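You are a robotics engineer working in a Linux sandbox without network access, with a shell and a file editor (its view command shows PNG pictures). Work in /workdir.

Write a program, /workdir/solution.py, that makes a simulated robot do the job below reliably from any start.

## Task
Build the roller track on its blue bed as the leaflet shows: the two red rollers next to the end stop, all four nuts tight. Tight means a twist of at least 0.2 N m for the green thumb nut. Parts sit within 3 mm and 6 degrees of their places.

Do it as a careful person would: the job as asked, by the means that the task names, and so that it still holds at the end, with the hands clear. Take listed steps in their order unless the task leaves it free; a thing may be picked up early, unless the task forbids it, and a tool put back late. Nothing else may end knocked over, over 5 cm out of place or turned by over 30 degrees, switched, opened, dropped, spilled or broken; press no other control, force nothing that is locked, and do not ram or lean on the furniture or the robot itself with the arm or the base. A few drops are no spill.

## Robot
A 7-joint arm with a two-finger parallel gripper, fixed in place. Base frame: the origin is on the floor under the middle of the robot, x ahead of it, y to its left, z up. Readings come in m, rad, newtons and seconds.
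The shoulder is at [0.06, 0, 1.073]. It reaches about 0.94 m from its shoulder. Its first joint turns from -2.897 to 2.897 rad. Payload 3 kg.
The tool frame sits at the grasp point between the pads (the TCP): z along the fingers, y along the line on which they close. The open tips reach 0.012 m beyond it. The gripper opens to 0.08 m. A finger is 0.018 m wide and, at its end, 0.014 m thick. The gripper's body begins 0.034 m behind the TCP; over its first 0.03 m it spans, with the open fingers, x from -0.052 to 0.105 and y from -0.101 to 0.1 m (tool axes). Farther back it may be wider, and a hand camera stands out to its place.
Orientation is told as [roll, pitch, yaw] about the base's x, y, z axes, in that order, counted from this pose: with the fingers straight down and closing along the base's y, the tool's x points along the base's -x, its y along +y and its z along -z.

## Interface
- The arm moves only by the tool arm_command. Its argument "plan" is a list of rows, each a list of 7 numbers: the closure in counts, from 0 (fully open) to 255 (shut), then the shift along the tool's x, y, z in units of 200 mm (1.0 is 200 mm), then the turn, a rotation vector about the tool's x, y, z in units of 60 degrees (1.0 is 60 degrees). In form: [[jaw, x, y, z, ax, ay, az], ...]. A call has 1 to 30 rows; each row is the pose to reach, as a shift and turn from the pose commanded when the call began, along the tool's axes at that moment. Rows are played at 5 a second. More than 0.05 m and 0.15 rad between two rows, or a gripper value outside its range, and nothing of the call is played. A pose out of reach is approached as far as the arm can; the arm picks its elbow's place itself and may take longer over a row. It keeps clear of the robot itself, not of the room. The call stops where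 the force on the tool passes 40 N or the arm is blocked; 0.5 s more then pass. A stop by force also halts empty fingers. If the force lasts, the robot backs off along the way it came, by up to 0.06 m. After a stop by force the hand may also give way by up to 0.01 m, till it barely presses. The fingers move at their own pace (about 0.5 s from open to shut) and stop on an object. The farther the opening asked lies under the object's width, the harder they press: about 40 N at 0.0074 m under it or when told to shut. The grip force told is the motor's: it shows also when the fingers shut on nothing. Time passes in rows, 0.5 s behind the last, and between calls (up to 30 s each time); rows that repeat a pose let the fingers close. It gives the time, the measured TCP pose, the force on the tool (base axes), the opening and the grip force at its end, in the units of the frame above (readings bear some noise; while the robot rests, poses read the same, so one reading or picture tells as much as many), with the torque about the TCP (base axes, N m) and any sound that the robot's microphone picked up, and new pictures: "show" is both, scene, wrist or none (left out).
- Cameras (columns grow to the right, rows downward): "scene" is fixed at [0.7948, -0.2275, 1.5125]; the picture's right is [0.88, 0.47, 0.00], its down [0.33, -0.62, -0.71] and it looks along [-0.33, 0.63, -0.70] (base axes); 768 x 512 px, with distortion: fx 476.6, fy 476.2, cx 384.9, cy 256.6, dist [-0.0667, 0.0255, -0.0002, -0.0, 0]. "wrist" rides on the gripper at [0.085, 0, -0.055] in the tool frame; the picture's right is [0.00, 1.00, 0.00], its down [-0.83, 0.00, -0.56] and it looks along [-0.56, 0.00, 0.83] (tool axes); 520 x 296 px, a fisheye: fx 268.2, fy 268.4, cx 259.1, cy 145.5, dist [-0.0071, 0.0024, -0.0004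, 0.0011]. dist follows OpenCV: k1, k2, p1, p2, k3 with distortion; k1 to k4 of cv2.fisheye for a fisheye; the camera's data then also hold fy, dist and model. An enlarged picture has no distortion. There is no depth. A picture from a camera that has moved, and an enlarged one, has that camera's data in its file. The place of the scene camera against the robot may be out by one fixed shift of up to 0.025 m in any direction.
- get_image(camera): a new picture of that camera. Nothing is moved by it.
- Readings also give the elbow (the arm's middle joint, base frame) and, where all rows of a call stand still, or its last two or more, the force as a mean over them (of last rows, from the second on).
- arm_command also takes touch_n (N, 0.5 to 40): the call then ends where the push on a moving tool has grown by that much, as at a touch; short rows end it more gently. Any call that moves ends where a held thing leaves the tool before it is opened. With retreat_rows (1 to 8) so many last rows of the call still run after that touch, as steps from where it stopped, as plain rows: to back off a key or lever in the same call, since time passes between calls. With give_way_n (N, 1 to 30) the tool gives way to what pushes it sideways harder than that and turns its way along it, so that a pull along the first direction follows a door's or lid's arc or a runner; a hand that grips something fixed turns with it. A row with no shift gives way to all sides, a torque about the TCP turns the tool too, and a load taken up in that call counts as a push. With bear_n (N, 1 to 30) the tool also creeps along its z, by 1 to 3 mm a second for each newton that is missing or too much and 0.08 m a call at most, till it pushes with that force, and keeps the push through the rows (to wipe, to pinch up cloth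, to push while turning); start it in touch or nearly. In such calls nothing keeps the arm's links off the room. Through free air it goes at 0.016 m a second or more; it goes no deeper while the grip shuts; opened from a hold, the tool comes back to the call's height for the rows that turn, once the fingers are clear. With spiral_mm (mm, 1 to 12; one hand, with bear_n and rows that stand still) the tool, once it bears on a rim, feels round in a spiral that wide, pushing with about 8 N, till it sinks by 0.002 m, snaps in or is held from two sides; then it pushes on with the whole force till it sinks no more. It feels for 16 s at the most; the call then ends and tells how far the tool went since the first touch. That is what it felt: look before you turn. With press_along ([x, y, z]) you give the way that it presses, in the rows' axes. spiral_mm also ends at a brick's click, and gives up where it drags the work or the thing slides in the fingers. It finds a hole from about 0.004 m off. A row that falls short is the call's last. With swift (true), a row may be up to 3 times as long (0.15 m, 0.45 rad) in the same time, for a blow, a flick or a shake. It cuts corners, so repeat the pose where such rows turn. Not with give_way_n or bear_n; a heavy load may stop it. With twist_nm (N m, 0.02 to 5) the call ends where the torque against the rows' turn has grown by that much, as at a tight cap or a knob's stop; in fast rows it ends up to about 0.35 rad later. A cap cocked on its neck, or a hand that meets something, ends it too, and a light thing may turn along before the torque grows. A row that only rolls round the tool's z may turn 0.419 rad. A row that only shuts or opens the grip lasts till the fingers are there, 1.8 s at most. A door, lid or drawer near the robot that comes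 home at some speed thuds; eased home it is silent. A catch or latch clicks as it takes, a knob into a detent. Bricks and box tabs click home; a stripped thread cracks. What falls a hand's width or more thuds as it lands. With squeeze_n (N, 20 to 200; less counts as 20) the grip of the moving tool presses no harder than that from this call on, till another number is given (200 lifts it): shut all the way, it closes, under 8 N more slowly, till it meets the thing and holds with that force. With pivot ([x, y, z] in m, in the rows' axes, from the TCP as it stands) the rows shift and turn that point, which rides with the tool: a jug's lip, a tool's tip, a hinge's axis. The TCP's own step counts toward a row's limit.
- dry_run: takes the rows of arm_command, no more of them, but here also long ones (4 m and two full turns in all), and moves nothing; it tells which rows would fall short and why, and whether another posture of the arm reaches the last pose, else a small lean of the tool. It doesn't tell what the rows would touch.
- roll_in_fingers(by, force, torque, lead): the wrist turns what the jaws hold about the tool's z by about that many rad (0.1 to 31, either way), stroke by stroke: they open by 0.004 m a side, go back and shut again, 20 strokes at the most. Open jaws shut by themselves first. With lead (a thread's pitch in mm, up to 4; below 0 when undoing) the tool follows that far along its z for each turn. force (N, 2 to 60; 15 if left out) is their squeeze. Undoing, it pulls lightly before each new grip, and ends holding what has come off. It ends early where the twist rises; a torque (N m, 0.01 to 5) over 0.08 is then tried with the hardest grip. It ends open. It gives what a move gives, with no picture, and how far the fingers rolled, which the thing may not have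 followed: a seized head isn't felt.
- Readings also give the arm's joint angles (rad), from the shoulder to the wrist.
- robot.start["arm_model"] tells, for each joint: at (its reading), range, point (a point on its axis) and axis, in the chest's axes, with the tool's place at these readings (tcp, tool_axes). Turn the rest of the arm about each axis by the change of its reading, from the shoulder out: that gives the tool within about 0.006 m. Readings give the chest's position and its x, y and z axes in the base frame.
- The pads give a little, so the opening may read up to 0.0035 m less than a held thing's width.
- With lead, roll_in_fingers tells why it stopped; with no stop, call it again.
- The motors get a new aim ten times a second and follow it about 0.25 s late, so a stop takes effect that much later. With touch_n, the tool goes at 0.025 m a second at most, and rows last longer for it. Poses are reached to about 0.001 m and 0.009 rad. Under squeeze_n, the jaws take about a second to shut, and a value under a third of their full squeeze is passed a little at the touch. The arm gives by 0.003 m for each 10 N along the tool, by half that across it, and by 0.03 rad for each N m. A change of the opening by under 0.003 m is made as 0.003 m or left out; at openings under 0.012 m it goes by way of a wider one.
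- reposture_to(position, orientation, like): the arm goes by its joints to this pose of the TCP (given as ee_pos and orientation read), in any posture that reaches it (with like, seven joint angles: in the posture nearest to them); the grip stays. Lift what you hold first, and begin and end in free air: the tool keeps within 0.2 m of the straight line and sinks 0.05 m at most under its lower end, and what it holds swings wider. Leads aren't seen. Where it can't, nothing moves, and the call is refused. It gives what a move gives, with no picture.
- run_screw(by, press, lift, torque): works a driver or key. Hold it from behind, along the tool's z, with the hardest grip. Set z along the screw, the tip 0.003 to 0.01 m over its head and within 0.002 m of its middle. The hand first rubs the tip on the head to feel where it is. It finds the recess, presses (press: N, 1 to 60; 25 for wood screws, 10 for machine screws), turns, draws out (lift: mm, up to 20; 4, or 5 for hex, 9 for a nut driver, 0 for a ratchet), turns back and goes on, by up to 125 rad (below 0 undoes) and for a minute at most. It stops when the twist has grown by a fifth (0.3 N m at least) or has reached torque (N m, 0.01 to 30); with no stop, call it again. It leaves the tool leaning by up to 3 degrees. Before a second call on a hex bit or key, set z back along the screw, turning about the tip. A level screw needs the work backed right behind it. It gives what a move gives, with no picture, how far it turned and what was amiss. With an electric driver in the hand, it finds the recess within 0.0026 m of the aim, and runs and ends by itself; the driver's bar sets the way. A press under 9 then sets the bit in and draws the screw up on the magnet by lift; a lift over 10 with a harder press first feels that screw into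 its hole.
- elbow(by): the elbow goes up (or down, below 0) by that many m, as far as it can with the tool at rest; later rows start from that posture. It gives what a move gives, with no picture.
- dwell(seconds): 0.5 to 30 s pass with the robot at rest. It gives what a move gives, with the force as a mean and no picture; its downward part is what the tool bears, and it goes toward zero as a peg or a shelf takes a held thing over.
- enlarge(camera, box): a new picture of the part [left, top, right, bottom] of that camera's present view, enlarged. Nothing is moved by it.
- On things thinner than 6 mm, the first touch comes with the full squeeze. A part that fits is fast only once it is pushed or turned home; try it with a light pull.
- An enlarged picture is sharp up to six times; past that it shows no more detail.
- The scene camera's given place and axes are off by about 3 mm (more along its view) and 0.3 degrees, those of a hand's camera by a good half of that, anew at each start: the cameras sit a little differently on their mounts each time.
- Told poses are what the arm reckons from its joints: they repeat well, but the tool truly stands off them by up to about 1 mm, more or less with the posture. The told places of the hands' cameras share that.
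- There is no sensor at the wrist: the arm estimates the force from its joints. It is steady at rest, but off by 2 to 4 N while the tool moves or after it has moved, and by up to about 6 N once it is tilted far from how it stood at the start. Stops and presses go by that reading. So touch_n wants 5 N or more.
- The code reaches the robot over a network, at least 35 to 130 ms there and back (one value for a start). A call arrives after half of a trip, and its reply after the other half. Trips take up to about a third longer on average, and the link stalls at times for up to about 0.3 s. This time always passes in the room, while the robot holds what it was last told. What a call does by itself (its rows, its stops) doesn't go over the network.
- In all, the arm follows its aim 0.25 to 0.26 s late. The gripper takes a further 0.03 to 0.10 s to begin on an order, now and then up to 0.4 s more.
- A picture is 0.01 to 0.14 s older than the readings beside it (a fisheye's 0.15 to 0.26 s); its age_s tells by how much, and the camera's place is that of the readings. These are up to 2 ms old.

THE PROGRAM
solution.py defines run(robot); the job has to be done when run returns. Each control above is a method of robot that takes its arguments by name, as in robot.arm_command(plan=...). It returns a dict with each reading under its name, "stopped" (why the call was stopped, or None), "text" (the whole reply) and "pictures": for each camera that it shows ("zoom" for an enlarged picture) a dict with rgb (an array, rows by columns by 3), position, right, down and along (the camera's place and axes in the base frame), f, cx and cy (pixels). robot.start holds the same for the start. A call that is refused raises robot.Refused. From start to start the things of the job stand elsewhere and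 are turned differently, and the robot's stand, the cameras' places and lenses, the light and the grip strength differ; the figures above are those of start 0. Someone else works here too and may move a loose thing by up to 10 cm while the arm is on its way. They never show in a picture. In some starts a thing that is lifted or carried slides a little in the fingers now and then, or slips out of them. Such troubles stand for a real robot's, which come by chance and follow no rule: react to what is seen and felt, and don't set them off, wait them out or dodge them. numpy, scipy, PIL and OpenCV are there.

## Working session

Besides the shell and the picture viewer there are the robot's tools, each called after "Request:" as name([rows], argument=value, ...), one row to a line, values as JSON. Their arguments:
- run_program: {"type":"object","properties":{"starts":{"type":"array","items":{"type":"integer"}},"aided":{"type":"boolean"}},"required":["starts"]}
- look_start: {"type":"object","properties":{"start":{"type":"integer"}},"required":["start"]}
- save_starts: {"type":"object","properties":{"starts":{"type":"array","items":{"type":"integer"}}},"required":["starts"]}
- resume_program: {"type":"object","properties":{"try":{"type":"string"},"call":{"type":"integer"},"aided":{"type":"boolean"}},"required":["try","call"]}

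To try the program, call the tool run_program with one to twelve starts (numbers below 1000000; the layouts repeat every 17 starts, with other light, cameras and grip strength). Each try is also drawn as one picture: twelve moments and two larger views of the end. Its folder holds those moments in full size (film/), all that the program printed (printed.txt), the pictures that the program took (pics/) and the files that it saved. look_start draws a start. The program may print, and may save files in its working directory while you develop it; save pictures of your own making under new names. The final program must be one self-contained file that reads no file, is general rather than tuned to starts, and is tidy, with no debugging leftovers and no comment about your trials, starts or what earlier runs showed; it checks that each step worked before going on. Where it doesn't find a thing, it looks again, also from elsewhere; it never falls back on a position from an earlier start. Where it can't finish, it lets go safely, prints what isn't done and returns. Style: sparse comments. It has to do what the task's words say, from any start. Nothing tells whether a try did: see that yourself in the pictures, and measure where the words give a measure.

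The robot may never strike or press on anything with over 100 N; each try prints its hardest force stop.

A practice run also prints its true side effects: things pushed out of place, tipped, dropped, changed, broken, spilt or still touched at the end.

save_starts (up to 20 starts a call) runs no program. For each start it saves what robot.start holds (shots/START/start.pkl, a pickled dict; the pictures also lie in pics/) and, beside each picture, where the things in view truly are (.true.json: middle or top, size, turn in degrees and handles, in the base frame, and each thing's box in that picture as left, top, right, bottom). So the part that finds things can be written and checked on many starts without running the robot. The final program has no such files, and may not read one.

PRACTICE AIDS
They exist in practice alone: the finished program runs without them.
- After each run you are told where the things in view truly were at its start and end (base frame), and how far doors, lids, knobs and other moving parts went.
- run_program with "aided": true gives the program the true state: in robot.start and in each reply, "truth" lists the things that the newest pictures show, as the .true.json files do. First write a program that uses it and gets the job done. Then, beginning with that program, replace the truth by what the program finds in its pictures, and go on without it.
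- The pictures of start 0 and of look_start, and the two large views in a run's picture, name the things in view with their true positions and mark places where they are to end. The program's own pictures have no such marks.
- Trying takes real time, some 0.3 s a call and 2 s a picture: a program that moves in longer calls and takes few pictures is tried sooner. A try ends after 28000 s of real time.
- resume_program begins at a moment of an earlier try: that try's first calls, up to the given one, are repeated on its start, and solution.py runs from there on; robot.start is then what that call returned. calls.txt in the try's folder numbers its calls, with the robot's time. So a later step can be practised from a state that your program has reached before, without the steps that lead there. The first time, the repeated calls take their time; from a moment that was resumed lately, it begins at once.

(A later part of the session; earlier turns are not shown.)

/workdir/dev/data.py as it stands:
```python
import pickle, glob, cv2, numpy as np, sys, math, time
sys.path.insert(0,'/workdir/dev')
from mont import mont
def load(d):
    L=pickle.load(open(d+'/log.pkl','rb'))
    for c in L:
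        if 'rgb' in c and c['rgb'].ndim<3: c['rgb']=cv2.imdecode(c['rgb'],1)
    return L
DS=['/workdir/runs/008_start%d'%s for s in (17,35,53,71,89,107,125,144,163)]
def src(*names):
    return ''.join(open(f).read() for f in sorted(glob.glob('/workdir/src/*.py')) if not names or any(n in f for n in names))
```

```bash
cd /workdir; cat src/60_eye.py src/65_room.py src/70_bench.py src/75_grasps.py
```

```text
# ---------------------------------------------------------------- the hand camera

class Eye:
    def __init__(self, arm):
        self.arm, self.mount = arm, np.zeros(6)
        self.lens = self.picture()
        self.place = (self.lens.eye - arm.pos) @ arm.axes, arm.axes.T @ self.lens.axes

    def forecast(self, pos, axes):
        """The camera as it would stand at this pose of the tool."""
        view = copy.copy(self.lens)
        view.told = pos + axes @ self.place[0], axes @ self.place[1]
        view.blinds = [hand_at(pos, axes, self.arm.opening)]
        view.remount(self.mount)
        return view

    def picture(self, spot=None):
        """The whole view or, for a spot (a point and a radius), that part enlarged."""
        arm = self.arm
        if spot is None:
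            picture = arm.ask("get_image", camera="wrist")["pictures"]["wrist"]
        else:
            view, (point, radius) = self.forecast(arm.pos, arm.axes), spot
            half = int(np.clip(radius / view.pixel_size(point), 43, view.size.min() // 2))
            x, y = (int(middle) for middle in np.clip(view.project(point), half, view.size - half))
            picture = arm.ask("enlarge", camera="wrist", box=[x - half, y - half, x + half, y + half])["pictures"]["zoom"]
        return View(picture, self.mount, [hand_at(arm.pos, arm.axes, arm.opening)])

    def calibrate(self, sightings, guess):
        """Finds the camera's mount from sightings (view and pixel) of one point; returns the point and the misses."""
        def misses(values):
            for view, _ in sightings:
                view.remount(values[:6] * MM)
            point = guess + values[6:] * MM
            return np.array([(view.project(point) - pixel) * view.pixel_size(point) for view, pixel in sightings]) / MM

        def costs(values):
            return np.r_[misses(values).ravel() / 0.15, values[:3] / 4, values[3:6] / 4]

        values = least_squares(costs, np.zeros(9), loss="soft_l1", f_scale=2.0).x
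        return values[:6] * MM, guess + values[6:] * MM, np.linalg.norm(misses(values), axis=1) * MM


# ---------------------------------------------------------------- room for the hand

PALM_CORNERS = MM * np.array([(x, side * y, z) for side in (-1, 1) for x, y, z in (
    (21, 94, -34), (-21, 94, -34), (24, 102, -42), (-24, 102, -42), (-52, 35, -44), (110, 14, -49), (110, 14, -83))])


def hand_gap(points, pos, axes, opening):
    """The least distance from the points to the fingers, palm, clamp, camera or wrist."""
    x, y, z = ((points - pos) @ axes / MM).T
    side = np.abs(y) - opening / 2 / MM
    pieces = [
        (np.abs(x) - 9.5, -side, side - np.interp(z, (-23, -5), (26.5, 14.5)), z - 12, -34 - z),
        (np.abs(x) - np.interp(z, (-64, -34), (32, 21)), np.abs(y) - np.interp(z, (-42, -34), (102, 94)), z + 34, -112 - z),
        (np.abs(x + 41) - 11, np.abs(y) - 35, np.abs(z + 63.5) - 19.5),
        (np.abs(x - 70) - 40, np.abs(y) - 14, np.abs(z + 66) - 17),
        (np.hypot(x, y) - np.interp(z, (-170, -160), (60, 90)), z + 112, -300 - z)]
    return min(functools.reduce(np.maximum, piece).min(initial=100) for piece in pieces) * MM


def part_gap(points, part):
    return (np.abs(part.local(points)) - part.kind.extent).max(axis=1).min(initial=0.1)


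def lowest_tip(pos, axes, opening):
    return pos[2] + axes[2, 2] * 12 * MM - abs(axes[2, 0]) * 9 * MM - abs(axes[2, 1]) * (opening / 2 + 14.5 * MM)


def lowest_palm(pos, axes):
    return pos[2] + (PALM_CORNERS @ axes[2]).min()


def underside(part):
    return part.pos[2] + (part.kind.cloud @ part.axes[2]).min()


def lean_of(axes):
    return math.acos(np.clip(-axes[2, 2], -1, 1))


def tightness(gap):
    return 4 * max(0.0, 1 - gap / (12 * MM)) ** 2


class Room:
    """The surfaces of some things near a place, and the bench under them."""

    def __init__(self, parts, height, near=None, radius=0.3):
        points = np.vstack([np.empty((0, 3)), *(part.world(part.kind.cloud) for part in parts)])
        self.points = points if near is None else points[np.linalg.norm((points - near)[:, :2], axis=1) < radius]
        self.height = height

    def gap(self, pos, axes, opening, held=None):
        lowest = min(lowest_tip(pos, axes, opening), lowest_palm(pos, axes))
        part = held and held.placed(pos, axes)
        points = self.points[self.points[:, 2] > min(lowest, underside(part) if part else lowest) - 0.02]
        gaps = [hand_gap(points, pos, axes, opening), lowest_palm(pos, axes) - self.height]
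        return min(gaps + [part_gap(points, part)] if part else gaps)


# ---------------------------------------------------------------- what is where

def level_axes(part):
    return turn(angle_of(part.axes[:, 0]) * Z)


def is_upright(part):
    return abs(part.axes[2, 2]) > 0.85


def leeway(part):
    """How far a loose thing may be from where a first look puts it."""
    kind, axes = part.kind, level_axes(part)
    if kind in RINGS:
        return freedoms((8, 8, 0.6), (0, 0, 0 if is_upright(part) else 15), axes)
    if kind in BARS:
        return freedoms((8, 7, 2), (0, 1, 2), axes)
    return freedoms((12, 7, 0.6), (0, 0, 6), axes)


def rivals(part, height):
    """The ways in which a thing with this footprint may lie, the usual one first."""
    kind, axes = part.kind, level_axes(part)

    def lying(level, spin=np.eye(3)):
        return Part(kind, np.array([*part.pos[:2], height + level]), axes @ spin)

    if kind in ROLLERS:
        return [lying(RACK_AXIS), lying(kind.half[2])]
    if kind in BARS:
        return [lying(STICK_HEIGHT + kind.half[2]), lying(kind.half[2]), lying(kind.half[1], turn(math.pi / 2 * X))]
    return [lying(kind.half[2])]


class Bench:
    """The bed with what is built on it, the fixtures and the loose parts."""

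    def __init__(self):
        self.height = NOMINAL_BENCH
        self.bed, self.leaflet, self.chart = None, None, None
        self.cradles, self.loose, self.built, self.doubts = [], [], [], []

    def on_bed(self, seats):
        return [seat.placed(self.bed.pos, self.bed.axes) for seat in seats]

    def things(self, *without):
        things = [self.bed, self.leaflet, *self.cradles, *self.loose, *self.on_bed(self.built)]
        return [thing for thing in things if thing and thing not in without]

    def solid_things(self, *without):
        return self.things(*self.cradles, *without)

    def room(self, near, *without):
        return Room(self.things(*without), self.height, near)

    def missing(self, kind):
        return sum(seat.kind is kind and seat not in self.built for seat in SEATS)

    def find_bed(self, chart):
        fits = []
        for guess, _ in chart.candidates(BED, 0.0, np.eye(3), 2):
            reverse = Part(BED, guess.at(16, 0, 0), guess.axes @ turn(math.pi * Z))
            for bed in (guess, reverse):
                hiding = [seat.placed(bed.pos, bed.axes) for seat in self.built]
                fits.append(fit(bed, chart.views, freedoms((12, 8, 2), (0, 0, 3), bed.axes), hiding))
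        bed, support = max(fits, key=lambda found: found[1], default=(None, 0.0))
        if support > 0.55:
            self.bed = bed
        return support > 0.55

    def find_leaflet(self, chart):
        offsets = chart.places - self.bed.pos
        behind = (np.linalg.norm(offsets, axis=2) < 0.4) & (offsets @ heading(azimuth(self.bed.pos)) > 0.05)
        for guess, score in chart.candidates(LEAFLET, 0.0, turn(math.radians(60) * X), 1, behind):
            if score > 0.45:
                self.leaflet, _ = fit(guess, chart.views, freedoms((50, 12, 0), (0, 0, 3), level_axes(guess)), [self.bed])

    def find_loose(self, chart, kind):
        """The likeliest things of this kind, as many as are still to be fitted."""
        wanted, found = self.missing(kind), []
        usual = rivals(Part(kind, np.zeros(3), np.eye(3)), 0.0)[0]
        for guess, score in chart.candidates(kind, usual.pos[2], usual.axes, wanted + 3) if wanted else []:
            views = chart.nearest_views(guess.pos)
            fits = [fit(rival, views, leeway(rival), self.solid_things()) for rival in rivals(guess, self.height)]
            merits = [support - 0.05 * min(rank, 1) for rank, (_, support) in enumerate(fits)]
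            part = fits[np.argmax(merits)][0]
            doubt = sum(other.kind is kind and flat(other.pos - part.pos) < 0.01 for other in self.doubts)
            found.append((score + max(merits) - 0.2 * doubt, part))
        for merit, part in sorted(found, key=lambda entry: -entry[0]):
            alike = [other for other in self.loose if other.kind is kind]
            if merit > 0.9 and len(alike) < wanted and all(flat(other.pos - part.pos) > 0.012 for other in alike):
                self.loose.append(part)
                chart.explain([part])

    def take_stock(self, chart, kinds=(RED, RAIL, NUT, STOP, KEEPER, STEEL, SPACER)):
        self.chart, self.loose = chart, []
        if not self.leaflet:
            chart.explain([self.bed])
            self.find_leaflet(chart)
        chart.explain(self.solid_things())
        for kind in kinds:
            self.find_loose(chart, kind)
        for part in self.loose:
            racked = part.kind in ROLLERS and abs(part.pos[2] - self.height - RACK_AXIS) < 4 * MM
            if racked and not self.built and all(flat(cradle.pos - part.pos) > 0.03 for cradle in self.cradles):
                self.cradles.append(Part(CRADLE, part.pos, part.axes))


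# ---------------------------------------------------------------- choosing how to hold things

LEAST_GAP = 1.0 * MM
CARRY_HEIGHT = 0.1


def both_ways(*amounts):
    return [0.0, *(sign * amount for amount in amounts for sign in (1, -1))]


def spins(kind):
    return np.arange(24) * math.pi / 12 if kind in RINGS else (0.0, math.pi)


def holds(part, height, most_lean):
    """Poses of the tool that grip the part, each with its cost."""
    kind = part.kind
    rolls = both_ways(8, 15, 20, 24, 27, 30) if kind in ROLLERS else [0.0]
    slides = both_ways(10, 20) if kind in ROLLERS else [0.0]
    for yaw, roll, pitch in itertools.product(spins(kind), rolls, both_ways(10, 20, 30, 45)):
        axes = part.axes @ tool_axes(yaw, math.radians(roll), math.radians(pitch))
        if lean_of(axes) <= most_lean:
            for slide in slides:
                pos = part.at(slide, 0, 0) + (kind.depth - 12 * MM) * axes[:, 2]
                sunk = height + 1.5 * MM - lowest_tip(pos, axes, kind.width + kind.slack)
                pos = pos + max(sunk, 0.0) / axes[2, 2] * axes[:, 2]
                yield (roll / 25) ** 2 + (pitch / 18) ** 2 + abs(slide) / 20, pos, axes


def squared(held):
    """The held part, in the tool's frame, as the pads line it up."""
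    up = unit(held.axes[:, 2] * [1, 0, 1])
    return Part(held.kind, held.pos * [1, 0, 1], np.c_[np.cross(Y, up), Y, up])


def tool_pose(held, target, spin=0.0):
    """Where the tool must be for the held part to lie at the target."""
    axes = target.axes @ turn(spin * Z) @ held.axes.T
    return target.pos - axes @ held.pos, axes


def release_rise(held, target, pos, axes):
    """A keeper is let go above its seat, as the finger tips would meet the rollers."""
    return max(0.0, target.pos[2] - lowest_tip(pos, axes, held.kind.width)) if held.kind is KEEPER else 0.0


def best_placing(held, target, room, near_yaw):
    """The cost and the spin about the target's upright at which the held part is best set there."""
    best = math.inf, None
    options = [(spin, *tool_pose(held, target, spin)) for spin in spins(held.kind)]
    for cost, spin, pos, axes in sorted((0.1 * abs(wrist_yaw(pos, axes) - near_yaw), spin, pos, axes) for spin, pos, axes in options):
        pos = pos + release_rise(held, target, pos, axes) * Z
        if cost < best[0] and reachable(pos, axes, 4 * MM) and reachable(pos + 0.07 * Z, axes, 2 * MM):
            gap = room.gap(pos, axes, held.kind.width + 2 * MM)
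            if gap > LEAST_GAP and cost + tightness(gap) < best[0]:
                best = cost + tightness(gap), spin
    return best


def best_hold(part, room, near_yaw, most_lean, use=lambda held, yaw: 0.0):
    """The pose in which the part is best taken, or None; use adds what a hold costs later on."""
    best = math.inf, None
    options = [(cost + 0.1 * abs(wrist_yaw(pos, axes) - near_yaw), pos, axes)
               for cost, pos, axes in holds(part, room.height, most_lean) if reachable(pos, axes, 6 * MM)]
    for cost, pos, axes in sorted(options, key=lambda option: option[0]):
        if cost >= best[0]:
            break
        gap = math.inf
        for offset in (0 * Z, -0.02 * axes[:, 2], -0.05 * axes[:, 2], 0.015 * Z, 0.04 * Z):
            if gap > LEAST_GAP and cost + tightness(gap) < best[0]:
                gap = min(gap, room.gap(pos + offset, axes, part.kind.width + part.kind.slack))
        cost += tightness(gap) + 0.5 * tightness(spare_reach(pos, axes) / 2)
        if gap > LEAST_GAP and cost < best[0]:
            cost += use(squared(part.seen_from(pos, axes)), wrist_yaw(pos, axes))
            best = min(best, (cost, (pos, axes)), key=lambda option: option[0])
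    return best[1]


def free_sweep(pos, room):
    """The widest range of wrist yaws through which the open hand can turn round a nut."""
    yaws = np.linspace(YAW_RANGE[0] + 0.1, YAW_RANGE[1] - 0.1, 51)
    clear = [room.gap(pos, tool_axes(azimuth(pos) + yaw), NUT.width + 0.01) > 5 * MM for yaw in yaws]
    runs = [[yaw for yaw, _ in run] for free, run in itertools.groupby(zip(yaws, clear), key=lambda pair: pair[1]) if free]
    widest = max(runs, key=len, default=[0.0])
    return widest[0], widest[-1]
```

```bash
cd /workdir; cat src/80_hand.py src/85_job.py; cat dev/log.py dev/lenient.py build.sh
```

```text
# ---------------------------------------------------------------- moving, looking, taking and setting down

SURVEY = [(0.37, 42), (0.37, 12), (0.37, -18), (0.37, -48), (0.65, -55), (0.65, -30), (0.65, -5), (0.65, 20), (0.65, 45)]
DETOURS = [(0.0, 0.0), (0.0, 0.06), (0.06, 0.06), (0.06, 0.14), (0.15, 0.14)]
STANCES = [(yaw, back, 0, 0, 0) for yaw in (-1.6, 0.0, 1.6, 3.1) for back in (0.1, 0.2)] + [
    (1.6, 0.13, 0.35, 0, 0), (1.6, 0.13, -0.35, 0, 0), (0, 0.13, 0, 0.35, 0), (0, 0.13, 0, -0.35, 0),
    (0, 0.12, 0, 0, 0.08), (0, 0.12, 0, 0, -0.08)]


def spots_on(part):
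    """Where to look closely at a part: points with the radius round them."""
    length, width, height = part.kind.extent
    if part.kind in RINGS:
        return [(part.pos, width + 0.018)]
    return [(part.world((side * (length - 0.015), 0, max(height - 0.014, 0))), width + 0.024) for side in (-1, 1)]


class Worker:
    def __init__(self, robot):
        self.arm = Arm(robot)
        self.eye = Eye(self.arm)
        self.bench = Bench()
        self.held, self.source = None, None

    @property
    def yaw(self):
        return wrist_yaw(*self.arm.aim)

    def lacking_height(self, pos, axes):
        lows = [lowest_tip(pos, axes, self.arm.opening), lowest_palm(pos, axes)]
        if self.held:
            lows.append(underside(self.held.placed(pos, axes)))
        return max(0.0, self.bench.height + CARRY_HEIGHT - min(lows))

    def tall_room(self):
        return Room([self.bench.leaflet] if self.bench.leaflet else [], self.bench.height)

    def rise(self):
        lack = self.lacking_height(*self.arm.aim)
        if lack > 2 * MM and self.arm.feel(self.arm.aim[0] + lack * Z, force=15.0):
            raise Trouble("the hand was stopped on its way up")

    def go(self, pos, axes):
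        """To the pose, or to the height over it at which nothing on the bench is in the way."""
        self.rise()
        start, end = self.arm.aim, (pos + self.lacking_height(pos, axes) * Z, axes)
        room, load = self.tall_room(), (self.arm.opening, self.held)
        least = min(15 * MM, *(room.gap(*pose, *load) - 2 * MM for pose in (start, end)))
        lack = max(self.lacking_height(*pose) for pose in swing(start, end))
        for up, inward in DETOURS:
            first, last = ((at + (up + lack) * Z - inward * heading(azimuth(at)), held) for at, held in (start, end))
            poses = straight(start, first) + swing(first, last) + straight(last, end)
            if all(spare_reach(*pose) > 0 and room.gap(*pose, *load) > least for pose in poses):
                self.arm.free(poses)
                return self.check_grip()
        raise Trouble("there is no clear way for the hand")

    def check_grip(self):
        if self.held and not -4 * MM < self.arm.opening - self.held.kind.width < 1.5 * MM:
            raise Trouble(f"the {self.held.kind.name} is not held squarely")

    def vantage(self, spots, axes, others):
        """A pose, if possible with these axes, from which the camera sees all the spots."""
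        centres = np.array([point for point, _ in spots])
        points = np.vstack([point + min(radius * 0.6, 0.02) * np.array([X, -X, Y, -Y]) for point, radius in spots])
        room, middle = self.tall_room(), centres.mean(axis=0)
        inward = np.cross(heading(azimuth(middle)), Z)
        for lean, back, side, ahead in itertools.product(
                (0.0, 0.35), (0.1, 0.14, 0.18, 0.23), both_ways(0.04, 0.08, 0.13), (-0.04, 0.0, 0.04, 0.08)):
            turned = turn(lean * inward) @ axes
            pos = middle + turned @ (ahead, side, -back)
            pos = pos + self.lacking_height(pos, turned) * Z
            view = self.eye.forecast(pos, turned)
            load = [self.held.placed(pos, turned)] if self.held else []
            if (reachable(pos, turned, 3 * MM) and view.frames(points, 8).all() and not hidden(view, points, load, 2 * MM).any()
                    and not hidden(view, centres, others, -MM).any() and room.gap(pos, turned, self.arm.opening, self.held) > 15 * MM):
                return pos, turned
        raise Trouble("there is no place to look from")

    def observe(self, spots, axes, others=(), wide=False):
        if not self.held and self.arm.opening < 0.07:
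            self.rise()
            self.arm.set_opening(0.08)
        self.go(*self.vantage(spots, axes, others))
        return [self.eye.picture(spot) for spot in spots + [None] * wide]

    def survey_views(self, bearing):
        self.rise()
        self.arm.set_opening(0.08)
        views = []
        for radius, angle in SURVEY:
            toward = bearing + math.radians(angle)
            self.go(SHOULDER * [1, 1, 0] + radius * heading(toward) + (self.bench.height + 0.3) * Z, tool_axes(toward))
            views.append(self.eye.picture())
        return views

    def chart(self, views, bearing):
        return Chart(views, SHOULDER * [1, 1, 0] + 0.5 * heading(bearing) + self.bench.height * Z, 0.62)

    def calibrate(self, ring):
        """Sights one ring from many sides, which gives the camera's mount and the bench's height."""
        sightings, top = [], ring.at(0, 0, ring.kind.half[2] / MM)
        for yaw, back, roll, pitch, side in STANCES:
            axes = tool_axes(azimuth(top) + yaw, roll, pitch)
            pos = top + axes @ (0.0, side, -back)
            if reachable(pos, axes) and self.tall_room().gap(pos, axes, 0.08) > 0.02:
                self.go(pos, axes)
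                view = self.eye.picture((ring.pos, 0.028))
                seen, support = fit(ring, [view], freedoms((7, 7, 0)), self.bench.solid_things(ring))
                if support > 0.65:
                    sightings.append((view, view.project(seen.pos + top - ring.pos)))
        if len(sightings) < 9:
            return False
        mount, point, misses = self.eye.calibrate(sightings, top)
        if np.median(misses) > 0.35 * MM:
            return False
        self.eye.mount, self.bench.height = mount, point[2] - 2 * ring.kind.half[2]
        return True

    def examine(self, part, axes):
        """Looks closely at a loose part and corrects its pose."""
        others = self.bench.solid_things(part)
        views = self.observe(spots_on(part), axes, others, wide=part.kind in BARS)
        guesses = rivals(part, self.bench.height)
        found, support = max((fit(guess, views, leeway(guess), others) for guess in guesses), key=lambda result: result[1])
        if support < 0.5:
            self.bench.doubts.append(part)
            raise Trouble(f"the {part.kind.name} is not where it was seen")
        part.pos, part.axes = found.pos, found.axes

    def grip(self, part, pos, axes):
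        """Takes the part with the tool at this pose and lifts it."""
        arm, kind = self.arm, part.kind
        arm.set_opening(kind.width + kind.slack)
        self.go(pos + self.lacking_height(pos, axes) / axes[2, 2] * axes[:, 2], axes)
        above = pos - (kind.depth + kind.half[2] + 6 * MM) * axes[:, 2]
        if arm.feel(above):
            raise Trouble(f"something is in the way of the {kind.name}")
        arm.trim(above, axes)
        if arm.feel(pos) and np.linalg.norm(arm.pos - pos) > 2 * MM:
            raise Trouble(f"the fingers met something at the {kind.name}")
        arm.set_opening(0.0, squeeze_n=32.0 if kind is NUT else 200.0)
        self.held, self.source = squared(part.seen_from(arm.pos, arm.axes)), part
        self.bench.loose.remove(part)
        self.check_grip()
        self.rise()
        self.inspect_grip()

    def inspect_grip(self):
        """Sees how the held part sits in the fingers, as it may have slid."""
        self.check_grip()
        arm, kind = self.arm, self.held.kind
        part = self.held.placed(arm.pos, arm.axes)
        view = self.eye.picture((part.pos, 0.025) if kind in RINGS else None)
        part, support = fit(part, [view], freedoms((0 if kind in BARS else 0.5, 0.3, 4), (0, 1.5, 0.2), arm.axes))
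        if support < 0.4:
            raise Trouble(f"the {kind.name} has shifted in the fingers")
        self.held = part.seen_from(arm.pos, arm.axes)

    def shortfall(self, target):
        return self.held.placed(self.arm.pos, self.arm.axes).pos[2] - target.pos[2]

    def lower(self, target, spin, entry, allowed):
        """Brings the held part down on the target from entry above it; returns whether it is within allowed of it."""
        arm = self.arm
        pos, axes = tool_pose(self.held, target, spin)
        self.go(pos, axes)
        self.inspect_grip()
        pos, axes = tool_pose(self.held, target, spin)
        rise = release_rise(self.held, target, pos, axes)
        above, end = pos + (entry + 9 * MM) * Z, pos + (rise or -2.5 * MM) * Z
        if arm.feel(above, axes):
            return False
        arm.trim(above, axes)
        for searching in (True, True, False):
            arm.feel(np.array([*arm.aim[0][:2], end[2]]))
            if self.shortfall(target) > rise + allowed:
                self.inspect_grip()
            if self.shortfall(target) <= rise + allowed:
                return True
            if searching and entry:
                arm.press_and_search()
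        return False

    def let_go(self):
        opening, self.held = self.held.kind.width + (4 if self.held.kind in ROLLERS else 6) * MM, None
        self.arm.set_opening(opening)
        self.rise()


# ---------------------------------------------------------------- the job

NUT_TWIST = 0.28
MOST_LEAN = math.radians(48)


def guides(seat):
    """The places on the bed (mm) that take this seat's part, and how far above the seat it meets them."""
    x, y, z = seat.pos / MM
    bottom = z - seat.kind.half[2] / MM
    if seat.kind in ROLLERS:
        return [(x, side * 68, WALL_TOP) for side in (-1, 1)], 14 * MM
    if seat.kind is STOP:
        return [(*pin, WALL_TOP) for pin in PINS], (WALL_TOP - bottom) * MM
    return [(end, y, STUD_TOP) for end in ((-142, 142) if seat.kind in BARS else (x,))], (STUD_TOP - bottom) * MM


class Builder(Worker):
    def find_work(self):
        """Finds the bed, first where the scene camera suggests, then calibrates the hand camera."""
        bench = self.bench
        scene = View(self.arm.ask("get_image", camera="scene")["pictures"]["scene"])
        overview = Chart([scene], SHOULDER * [1, 1, 0] + bench.height * Z, 0.9, 4 * MM)
        bearings = [azimuth(bed.pos) for bed, _ in overview.candidates(BED, 0.0, np.eye(3), 1)]
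        for bearing in bearings + [azimuth(self.arm.pos) + change for change in (0.0, 0.9, -0.9)]:
            chart = self.chart(self.survey_views(bearing), bearing)
            if bench.find_bed(chart):
                break
        else:
            raise Trouble("the bed was not found")
        if abs(wrap(azimuth(bench.bed.pos) - bearing)) > 0.2:
            bearing = azimuth(bench.bed.pos)
            chart = self.chart(self.survey_views(bearing), bearing)
        bench.take_stock(chart, (NUT, SPACER))
        rings = sorted(bench.loose, key=lambda ring: abs(flat(ring.pos - SHOULDER) - 0.55) + 0.3 * (ring.kind is NUT))
        if not any(self.calibrate(ring) for ring in rings):
            raise Trouble("the hand camera could not be calibrated")
        for view in chart.views:
            view.remount(self.eye.mount)
        self.take_stock(self.chart(chart.views, bearing))

    def take_stock(self, chart):
        if not self.bench.find_bed(chart):
            raise Trouble("the bed was not found")
        self.bench.take_stock(chart)

    def survey(self):
        bearing = azimuth(self.bench.bed.pos)
        self.take_stock(self.chart(self.survey_views(bearing), bearing))

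    def locate_bed(self, places, axes):
        bench = self.bench
        views = self.observe([(bench.bed.at(*place), 0.026) for place in places], axes, wide=True)
        others = bench.solid_things(bench.bed) + ([self.held.placed(self.arm.pos, self.arm.axes)] if self.held else [])
        level = Part(BED, np.array([*bench.bed.pos[:2], bench.height]), level_axes(bench.bed))
        bed, support = fit(level, views, freedoms((3, 3, 1), (0.1, 0.1, 0.8)), others)
        if support < 0.5:
            raise Trouble("the bed is not where it was seen")
        bench.bed = bed

    def hold_for(self, part, target):
        """The best way to take the part so that it can then be set at the target."""
        room, there = self.bench.room(part.pos, part), self.bench.room(target.pos, part)
        most_lean = 0.05 if part.kind is NUT else MOST_LEAN
        return best_hold(part, room, self.yaw, most_lean, lambda held, yaw: best_placing(held, target, there, yaw)[0])

    def fetch(self, seat):
        bench, [target] = self.bench, self.bench.on_bed([seat])
        parts = sorted((part for part in bench.loose if part.kind is seat.kind), key=lambda part: flat(part.pos - SHOULDER))
        for part in parts:
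            if hold := self.hold_for(part, target):
                self.examine(part, hold[1])
                if hold := self.hold_for(part, target):
                    return self.grip(part, *hold)
        raise Trouble(f"no {seat.kind.name} can be taken")

    def insert(self, seat):
        bench, (places, entry) = self.bench, guides(seat)
        for _ in range(3):
            [target] = bench.on_bed([seat])
            room = bench.room(target.pos)
            _, spin = best_placing(self.held, target, room, YAW_RANGE[1] if seat.kind is NUT else self.yaw)
            if spin is None:
                raise Trouble(f"there is no room to fit the {seat.kind.name}")
            self.locate_bed(places, tool_pose(self.held, target, spin)[1])
            if self.lower(*bench.on_bed([seat]), spin, entry, 9 * MM if seat.kind is NUT else 1.6 * MM):
                return
            self.rise()
        raise Trouble(f"the {seat.kind.name} did not go into its place")

    def tighten(self, seat):
        """Runs the nut down in strokes, until it also resists a slow twist."""
        arm, [target] = self.arm, self.bench.on_bed([seat])
        centre = target.pos + 8 * MM * Z
        low, high = free_sweep(centre, self.bench.room(centre))
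        if high - low < 0.5:
            raise Trouble("there is no room to turn the nut")
        turned, resisted = 0.0, False
        while turned < 60:
            before = self.yaw
            if resisted and arm.roll(min(0.45, before - low), 0.03, twist_nm=NUT_TWIST):
                return
            resisted = arm.roll(self.yaw - low, 0.4, feed=MM / math.tau, twist_nm=NUT_TWIST)
            turned += max(before - self.yaw, 0.5)
            self.held = None
            arm.set_opening(NUT.width + 8 * MM)
            arm.roll(self.yaw - high, 0.4)
            arm.move(centre, tool_axes(azimuth(centre) + high))
            arm.trim(*arm.aim)
            if abs(arm.set_opening(0.0) - NUT.width) > 4 * MM:
                raise Trouble("the nut is no longer on its stud")

    def is_seated(self, seat):
        [target] = self.bench.on_bed([seat])
        others = self.bench.solid_things()
        views = self.observe(spots_on(target), self.arm.aim[1], wide=seat.kind in BARS)
        free = freedoms((1, 1, 4), (0, 0 if seat.kind in RINGS else 1.5, 0 if seat.kind in RINGS else 0.5), target.axes)
        part, support = fit(target, views, free, others)
        ends = np.array([(side * seat.kind.extent[0], 0, 0) for side in (-1, 1)])
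        return support > 0.45 and np.linalg.norm(part.world(ends) - target.world(ends), axis=1).max() < 2.6 * MM

    def fill(self, seat):
        self.fetch(seat)
        self.insert(seat)
        if seat.kind is NUT:
            self.tighten(seat)
            self.arm.set_opening(NUT.width + 8 * MM)
        else:
            self.let_go()
        if not self.is_seated(seat):
            raise Trouble(f"the {seat.kind.name} does not sit in its place")
        self.bench.built.append(seat)

    def build(self):
        self.find_work()
        for seat in SEATS:
            self.fill(seat)


def run(robot):
    Builder(robot).build()

# ---- dev logging
import pickle, time, traceback, sys
LOG = open('log.txt', 'w'); CALLS = open('moves.txt', 'w'); T0 = time.time(); NCALL = [0]; TRUTH = [[]]; DUMP = open('fits.pkl', 'wb'); SEEN = {}
def fm(v, d=1): return '(' + ' '.join(f'{x:.{d}f}' for x in np.ravel(v)) + ')'
def say(*a):
    print(f'[{NCALL[0]}]', *a, file=LOG, flush=True); print('##', *a, file=CALLS, flush=True)
_ask = Arm.ask
def _logged(self, name, **arguments):
    r = _ask(self, name, **arguments); NCALL[0] += 1
    if r.get('truth'): TRUTH[0] = r['truth']
    if 'ee_pos' not in r: return r
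    opts = ' '.join(f'{k}={v:.3g}' if isinstance(v, float) else f'{k}' for k, v in arguments.items() if k != 'plan')
    extra = [l for l in r['text'].split('\n') if not l.startswith(('time', 'ee_pos', 'orientation', 'ft_', 'opening', 'grip_force', 'joint', 'elbow', 'chest', 'mean force', 'stopped in', 'stops so far'))]
    why = (r['stopped'] or '').replace('the force on the tool changed by as much as was asked', 'TOUCH').split('; the commanded')[0].replace('stopped in ', '')
    line_ = f"{NCALL[0]} t{r['time']:.0f} {name[:4]}{len(arguments.get('plan', []))} {opts} p{fm(np.array(r['ee_pos']) * 1e3)} o{fm(np.degrees(r['orientation']))} F{fm(r['ft_force'])} T{fm(r['ft_torque'], 2)} op{r['opening'] * 1e3:.1f}/{r['grip_force']:.0f} {why} " + ' '.join(extra)
    print(line_, file=CALLS, flush=True)
    if extra or (why and 'TOUCH' not in why and 'torque grew' not in why): print('   !', f'[{NCALL[0]}]', why[:150], ' '.join(extra)[:200], file=LOG, flush=True)
    return r
Arm.ask = _logged
def overlay(view, parts, others):
    im = np.ascontiguousarray(np.clip(view.rgb[..., ::-1] * (110 / max(view.rgb.mean(), 40)), 0, 255).astype(np.uint8))
    for p in parts:
        e = p.outline(view, [o for o in others if o is not p], 250)
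        if not len(e): continue
        px, n, c = match_edges(view, p, e, .6e-3); q = view.project(p.world(e[:, :3]))
        ok = (np.linalg.norm(px - q, axis=1) < 2 * np.maximum(.2e-3 / view.pixel_size(p.world(e[:, :3])), .7)) & (c > .1)
        for (x, y), o in zip(q, ok): cv2.circle(im, (int(x * 16), int(y * 16)), 12, (0, 255, 0) if o else (0, 0, 255), -1, cv2.LINE_AA, 4)
    return im
_fit = fit
KINDS = {k.name: k for k in (BED, STEEL, RED, KEEPER, RAIL, SPACER, NUT, STOP, LEAFLET, CRADLE)}
def pack(p): return (p.kind.name, p.pos, p.axes, p.kind.solids[0].low[1] if p.kind.name == 'hand' else 0)
def vid(v):
    key = getattr(v, 'key', None)
    if key is None:
        key = v.key = len(SEEN); SEEN[key] = 1
        pickle.dump(('rgb', key, cv2.imencode('.png', v.rgb)[1]), DUMP)
    d = {k: x for k, x in v.__dict__.items() if k not in ('rgb', 'blinds')}; d['blinds'] = [pack(b) for b in v.blinds]
    return d
def true_of(p, truth=None):
    word = {'bed': 'track bed', 'red roller': 'red brake'}.get(p.kind.name, p.kind.name)
    T = [np.array(t['centre']) for t in truth or TRUTH[0] if word in t['name'] and 'centre' in t]
    if p.kind is BED: T = [t - p.axes @ [0.0162, 0, 0.0435] for t in T]
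    T = [t for t in T if np.linalg.norm(t - p.pos) < 0.03]
    return min(T, key=lambda t: np.linalg.norm(t - p.pos)) if T else None
def err(p):
    t = true_of(p)
    return '' if t is None else 'E' + fm((p.pos - t) @ p.axes * 1e3)
def fit(part, views, free, others=()):
    p, q = _fit(part, views, free, others)
    f = sys._getframe(1); who = f.f_code.co_name
    if who.startswith('<'): who = f.f_back.f_code.co_name
    pickle.dump(('fit', NCALL[0], who, pack(part), [vid(v) for v in views], free, [pack(o) for o in others], pack(p), q, true_of(p, START[0] if who.startswith('find_') else None)), DUMP); DUMP.flush()
    if not who.startswith(('find_', 'calibrate')):
        d = (p.pos - part.pos) @ part.axes * 1e3; r = np.degrees(rotvec(part.axes.T @ p.axes))
        say(f'  {who} {part.kind.name[:6]} q{q:.2f} d{fm(d)} r{fm(r)} {err(p) or fm(p.pos * 1e3)}')
        for i, v in enumerate(views): cv2.imwrite(f'fit_{NCALL[0]:04d}_{who[:7]}_{part.kind.name[:3]}{i}.jpg', overlay(v, [p], others), [1, 80])
    return p, q
def traced(cls, name, describe=None):
    old = getattr(cls, name)
    def new(self, *a, **k):
        if describe is None: say(name, *[f'{x.kind.name} {fm(x.pos * 1e3, 0)}' for x in a if isinstance(x, Part)], f'real{time.time() - T0:.0f}')
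        r = old(self, *a, **k)
        if describe: say(name, describe(self, r, *a))
        return r
    setattr(cls, name, new)
traced(Builder, 'fill')
traced(Eye, 'calibrate', lambda s, r, *a: f'mount{fm(r[0] * 1e3)} point{fm(r[1] * 1e3)} miss{fm(r[2] * 1e3, 2)}')
traced(Bench, 'take_stock', lambda s, r, *a: f'bed{fm(s.bed.pos * 1e3)} yaw{math.degrees(angle_of(s.bed.axes[:, 0])):.1f} leaf{s.leaflet and fm(s.bed.local(s.leaflet.pos) * 1e3, 0)} ' + ' '.join(p.kind.name[:2] + fm(p.pos * 1e3, 0) for p in s.loose) + f' real{time.time() - T0:.0f}')
traced(Worker, 'grip', lambda s, r, p, pos, axes: f'lean{math.degrees(lean_of(axes)):.0f} yaw{wrist_yaw(pos, axes):.1f} held{fm(s.held.pos * 1e3)} op{s.arm.opening * 1e3:.1f} grip{s.arm.reply["grip_force"]:.0f}')
traced(Worker, 'lower', lambda s, r, t, *a: f'{r} off{fm((s.held.placed(s.arm.pos, s.arm.axes).pos - t.pos) @ t.axes * 1e3)} F{fm(s.arm.force)}')
_run = run
START = [None]
def run(robot):
    START[0] = robot.start.get('truth')
    try: _run(robot)
    except Exception: say('CRASH', traceback.format_exc()[-500:]); print('crash', traceback.format_exc()[-80:])
    say('END', f'real{time.time() - T0:.0f}')
_seated = Builder.is_seated
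Builder.is_seated = lambda s, seat: say('seated', _seated(s, seat)) or True
#!/bin/bash
# usage: build.sh [dev tails...]
cd /workdir; cat src/*.py "$@" > solution.py; python3 -m py_compile solution.py && wc -l solution.py
```

```bash
cd /workdir; ls runs | tail -8; ls runs/018_start7 | head -20; grep -n "inspect_grip\|grip lean\|lower" runs/018_start7/log.txt | head -70; ls dev; cat dev/t_fit.py | head -40
```

```text
016_start206
016_start207
016_start208
017_start2
017_start7
018_start15
018_start7
018_start9
calls.txt
film
film.png
fit_0052_examine_ste0.jpg
fit_0052_examine_ste1.jpg
fit_0059_inspect_ste0.jpg
fit_0063_locate__bed0.jpg
fit_0063_locate__bed1.jpg
fit_0063_locate__bed2.jpg
fit_0065_inspect_ste0.jpg
fit_0074_is_seat_ste0.jpg
fit_0074_is_seat_ste1.jpg
fit_0077_examine_ste0.jpg
fit_0077_examine_ste1.jpg
fit_0085_inspect_ste0.jpg
fit_0089_locate__bed0.jpg
fit_0089_locate__bed1.jpg
fit_0089_locate__bed2.jpg
fit_0091_inspect_ste0.jpg
fit_0095_inspect_ste0.jpg
7:[59]   inspect_grip steel  q0.81 d(0.2 -0.8 -0.9) r(0.0 -0.5 0.3) E(-0.5 -1.0 -0.2)
8:[59] grip lean0 yaw0.5 held(-0.5 -0.8 3.7) op27.0 grip41
10:[65]   inspect_grip steel  q0.83 d(-0.5 0.7 -0.5) r(-0.0 -0.1 -0.3) E(-1.3 0.2 -0.1)
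11:[68] lower True off(0.1 0.5 -1.9) F(0.3 -0.1 1.4)
17:[85]   inspect_grip steel  q0.87 d(0.5 -0.8 -0.3) r(0.0 -0.5 0.3) E(-0.8 -0.4 0.3)
18:[85] grip lean0 yaw0.7 held(-0.7 -0.8 3.1) op27.0 grip40
20:[91]   inspect_grip steel  q0.54 d(0.2 0.3 -2.5) r(-0.0 -1.6 -0.1) E(-0.7 -0.2 -1.7)
21:[95]   inspect_grip steel  q0.86 d(-0.2 0.4 3.1) r(-0.0 2.0 -0.2) E(-1.1 0.1 1.1)
23:[97] lower True off(-1.1 -0.1 0.4) F(-0.5 -1.5 2.4)
29:[113]   inspect_grip steel  q0.79 d(0.5 -0.7 -0.0) r(-0.0 -0.6 0.2) E(-0.7 -0.3 1.2)
30:[113] grip lean0 yaw0.7 held(-0.6 -0.7 3.0) op26.9 grip40
32:[119]   inspect_grip steel  q0.45 d(0.1 0.3 -4.6) r(-0.0 -0.2 -0.1) E(0.1 0.1 -3.9)
33:[121] lower True off(0.1 0.1 -2.7) F(1.0 0.9 -0.4)
39:[138]   inspect_grip steel  q0.50 d(0.7 -0.1 -3.5) r(-0.0 -0.3 0.0) E(-0.1 0.2 -3.3)
40:[138] grip lean10 yaw0.8 held(-0.1 -0.1 7.7) op26.9 grip41
42:[145]   inspect_grip steel  q0.86 d(-0.6 0.2 2.4) r(0.0 0.2 -0.0) E(-0.6 0.4 -0.8)
43:[147] lower True off(-0.1 0.3 -1.0) F(1.3 0.5 1.6)
49:[164]   inspect_grip red ro q0.80 d(0.1 -0.8 -0.8) r(-0.0 -0.3 0.3) E(-1.1 -0.9 0.1)
50:[164] grip lean0 yaw0.6 held(-0.5 -0.8 3.9) op27.0 grip41
52:[170]   inspect_grip red ro q0.54 d(-0.2 0.3 -3.3) r(-0.0 -1.1 -0.1) E(-0.2 -0.2 -3.3)
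53:[173] lower True off(0.2 0.4 -1.9) F(0.6 2.0 -0.5)
59:[189]   inspect_grip red ro q0.83 d(0.2 -0.6 -0.6) r(-0.0 -0.6 0.2) E(-0.4 -0.2 0.1)
60:[189] grip lean0 yaw0.8 held(-0.6 -0.6 3.6) op27.0 grip41
62:[195]   inspect_grip red ro q0.47 d(-0.1 0.4 -3.2) r(-0.0 -1.1 -0.1) E(-0.6 -0.5 -2.6)
63:[197] lower True off(0.1 -0.1 -1.4) F(0.7 0.9 1.8)
70:[215]   inspect_grip keeper q0.84 d(-0.6 -0.2 3.6) r(0.0 0.6 -0.0) E(-0.4 0.6 3.7)
71:[215] grip lean10 yaw1.1 held(0.2 -0.2 -0.0) op13.4 grip41
73:[221]   inspect_grip keeper q0.56 d(0.4 -0.3 -2.0) r(-0.0 -0.4 0.1) E(-0.3 -0.2 1.1)
74:[225] lower True off(0.3 0.1 10.3) F(0.6 0.2 -0.3)
81:[243]   inspect_grip keeper q0.52 d(-0.0 -0.5 -0.1) r(0.0 0.1 0.2) E(-0.5 -0.2 -0.9)
82:[243] grip lean0 yaw1.2 held(-0.6 -0.5 4.2) op12.9 grip41
84:[249]   inspect_grip keeper q0.71 d(-0.0 -0.3 -0.9) r(-0.0 -0.1 0.1) E(-0.7 -0.3 -1.5)
85:[252]   inspect_grip keeper q0.80 d(-0.0 -0.2 -1.4) r(-0.0 -0.2 0.1) E(-0.2 -1.2 -3.4)
87:[254] lower True off(0.6 -0.8 5.4) F(0.3 0.2 -1.2)
92:[270]   inspect_grip spacer q0.62 d(-0.0 -0.1 -0.1) r(0.0 0.0 0.0) E(-0.1 0.1 0.4)
93:[270] grip lean0 yaw1.5 held(-0.2 -0.1 4.7) op13.3 grip41
95:[275]   inspect_grip spacer q1.00 d(-0.0 -0.2 -0.5) r(0.0 -0.1 0.0) E(-0.3 -0.2 -0.1)
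96:[278]   inspect_grip spacer q0.98 d(-0.0 -0.1 0.3) r(0.0 -0.2 0.0) E(-0.2 0.1 -0.0)
98:[280] lower True off(-0.6 -0.0 -0.8) F(0.6 -0.1 3.2)
cal.py
data.py
e1.py
e2.py
e3.py
e4.py
e5.py
e6.py
geo.py
geo2.py
geo3.py
hand.py
leaf.py
lenient.py
lib0.py
log.py
logarm.py
m.py
m1.py
m2.py
m3.py
m4.py
m5.py
mont.py
t_bed.py
t_det.py
t_fit.py
t_roll.py
vis0.py
exec(open('/workdir/dev/data.py').read()); exec(src())
np.set_printoptions(precision=2,suppress=True,linewidth=200)
KN={'steel':STEEL,'red':RED,'keeper':KEEPER,'rail':RAIL,'spacer':SPACER,'stop':STOP,'nut':NUT,'bed':BED}
def from_truth(t):
    k=[v for n,v in KN.items() if n in t['name']][0]; y=math.radians(t['yaw']+(90 if k in (STEEL,RED,STOP) else 0)); p=np.array(t['centre'],float)
    if k is BED: p[2]=.74; p-=0.0162*heading(y)
    return Part(k,p,turn(y*Z))
def mkview(c,k=np.zeros(6)):
    return View(c,k,[hand_at(c['ee'],c['R'],c['opening'] or .08)] if c.get('cam')=='wrist' else [])
def draw(v,parts,others=(),s=1):
    im=np.ascontiguousarray(np.clip(v.rgb[...,::-1]*(110/max(v.rgb.mean(),40)),0,255).astype(np.uint8))
    if s!=1: im=cv2.resize(im,None,fx=s,fy=s,interpolation=cv2.INTER_CUBIC)
    for p in parts:
        e=p.outline(v,[o for o in others if o is not p],300)
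        if not len(e): continue
        px,n,c=match_edges(v,p,e,.6e-3); q=v.project(p.world(e[:,:3]))
        ok=(np.linalg.norm(px-q,axis=1)<2*np.maximum(.2e-3/v.pixel_size(p.world(e[:,:3])),.7))&(c>.1)
        for (x,y),o in zip(q,ok): cv2.circle(im,(int(((x+.5)*s-.5)*16),int(((y+.5)*s-.5)*16)),12,(0,255,0) if o else (0,0,255),-1,cv2.LINE_AA,4)
    return im
if __name__=='__main__':
  rng=np.random.default_rng(0); ims=[]
  for d in DS:
    L=load(d); P=[from_truth(t) for t in L[0]['truth']]; out=[]
    for c in L:
        tag=c.get('tag')
        if tag in ('steel','steellow','red','keeperend','railend','stop','spacer','spacerlow','bed'):
            k=KN[tag.replace('low','').replace('end','')]; v=mkview(c)
            X_=c.get('X',c['ee']); p=min([p for p in P if p.kind is k],key=lambda p:np.linalg.norm(p.world(k.skin[::9])-X_,axis=1).min())
            if not v.frames(np.array(X_)[None]).all() and k is not BED: continue
            free=freedoms((4,4,0),(0,0,0 if k is SPACER else .6 if k in BARS+(BED,) else 2))
            t=time.time(); R=[fit(p.moved(np.r_[rng.uniform(-2,2,2)*MM,0,0,0,0]),[v],free,[o for o in P if o is not p]) for _ in range(3)]
            pt=p.local(np.array(X_)) if k in BARS else np.zeros(3)
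            pos=np.array([r[0].world(pt) for r in R])
            out.append(f"{tag}{np.round((pos[0]-p.world(pt))[:2]*1e3,1)}s{np.ptp(pos,axis=0).max()*1e3:.1f}q{R[0][1]:.2f}")
            if d==DS[1]: im=draw(v,[R[0][0]],P[:0]); ims.append(cv2.resize(im,None,fx=400/520,fy=400/520,interpolation=cv2.INTER_AREA))
    print(d[-3:],' '.join(out).replace('  ',' '),f'{(time.time()-t)/3:.2f}s')
  mont(ims[:9],'/workdir/tmp/a.png',3)
```

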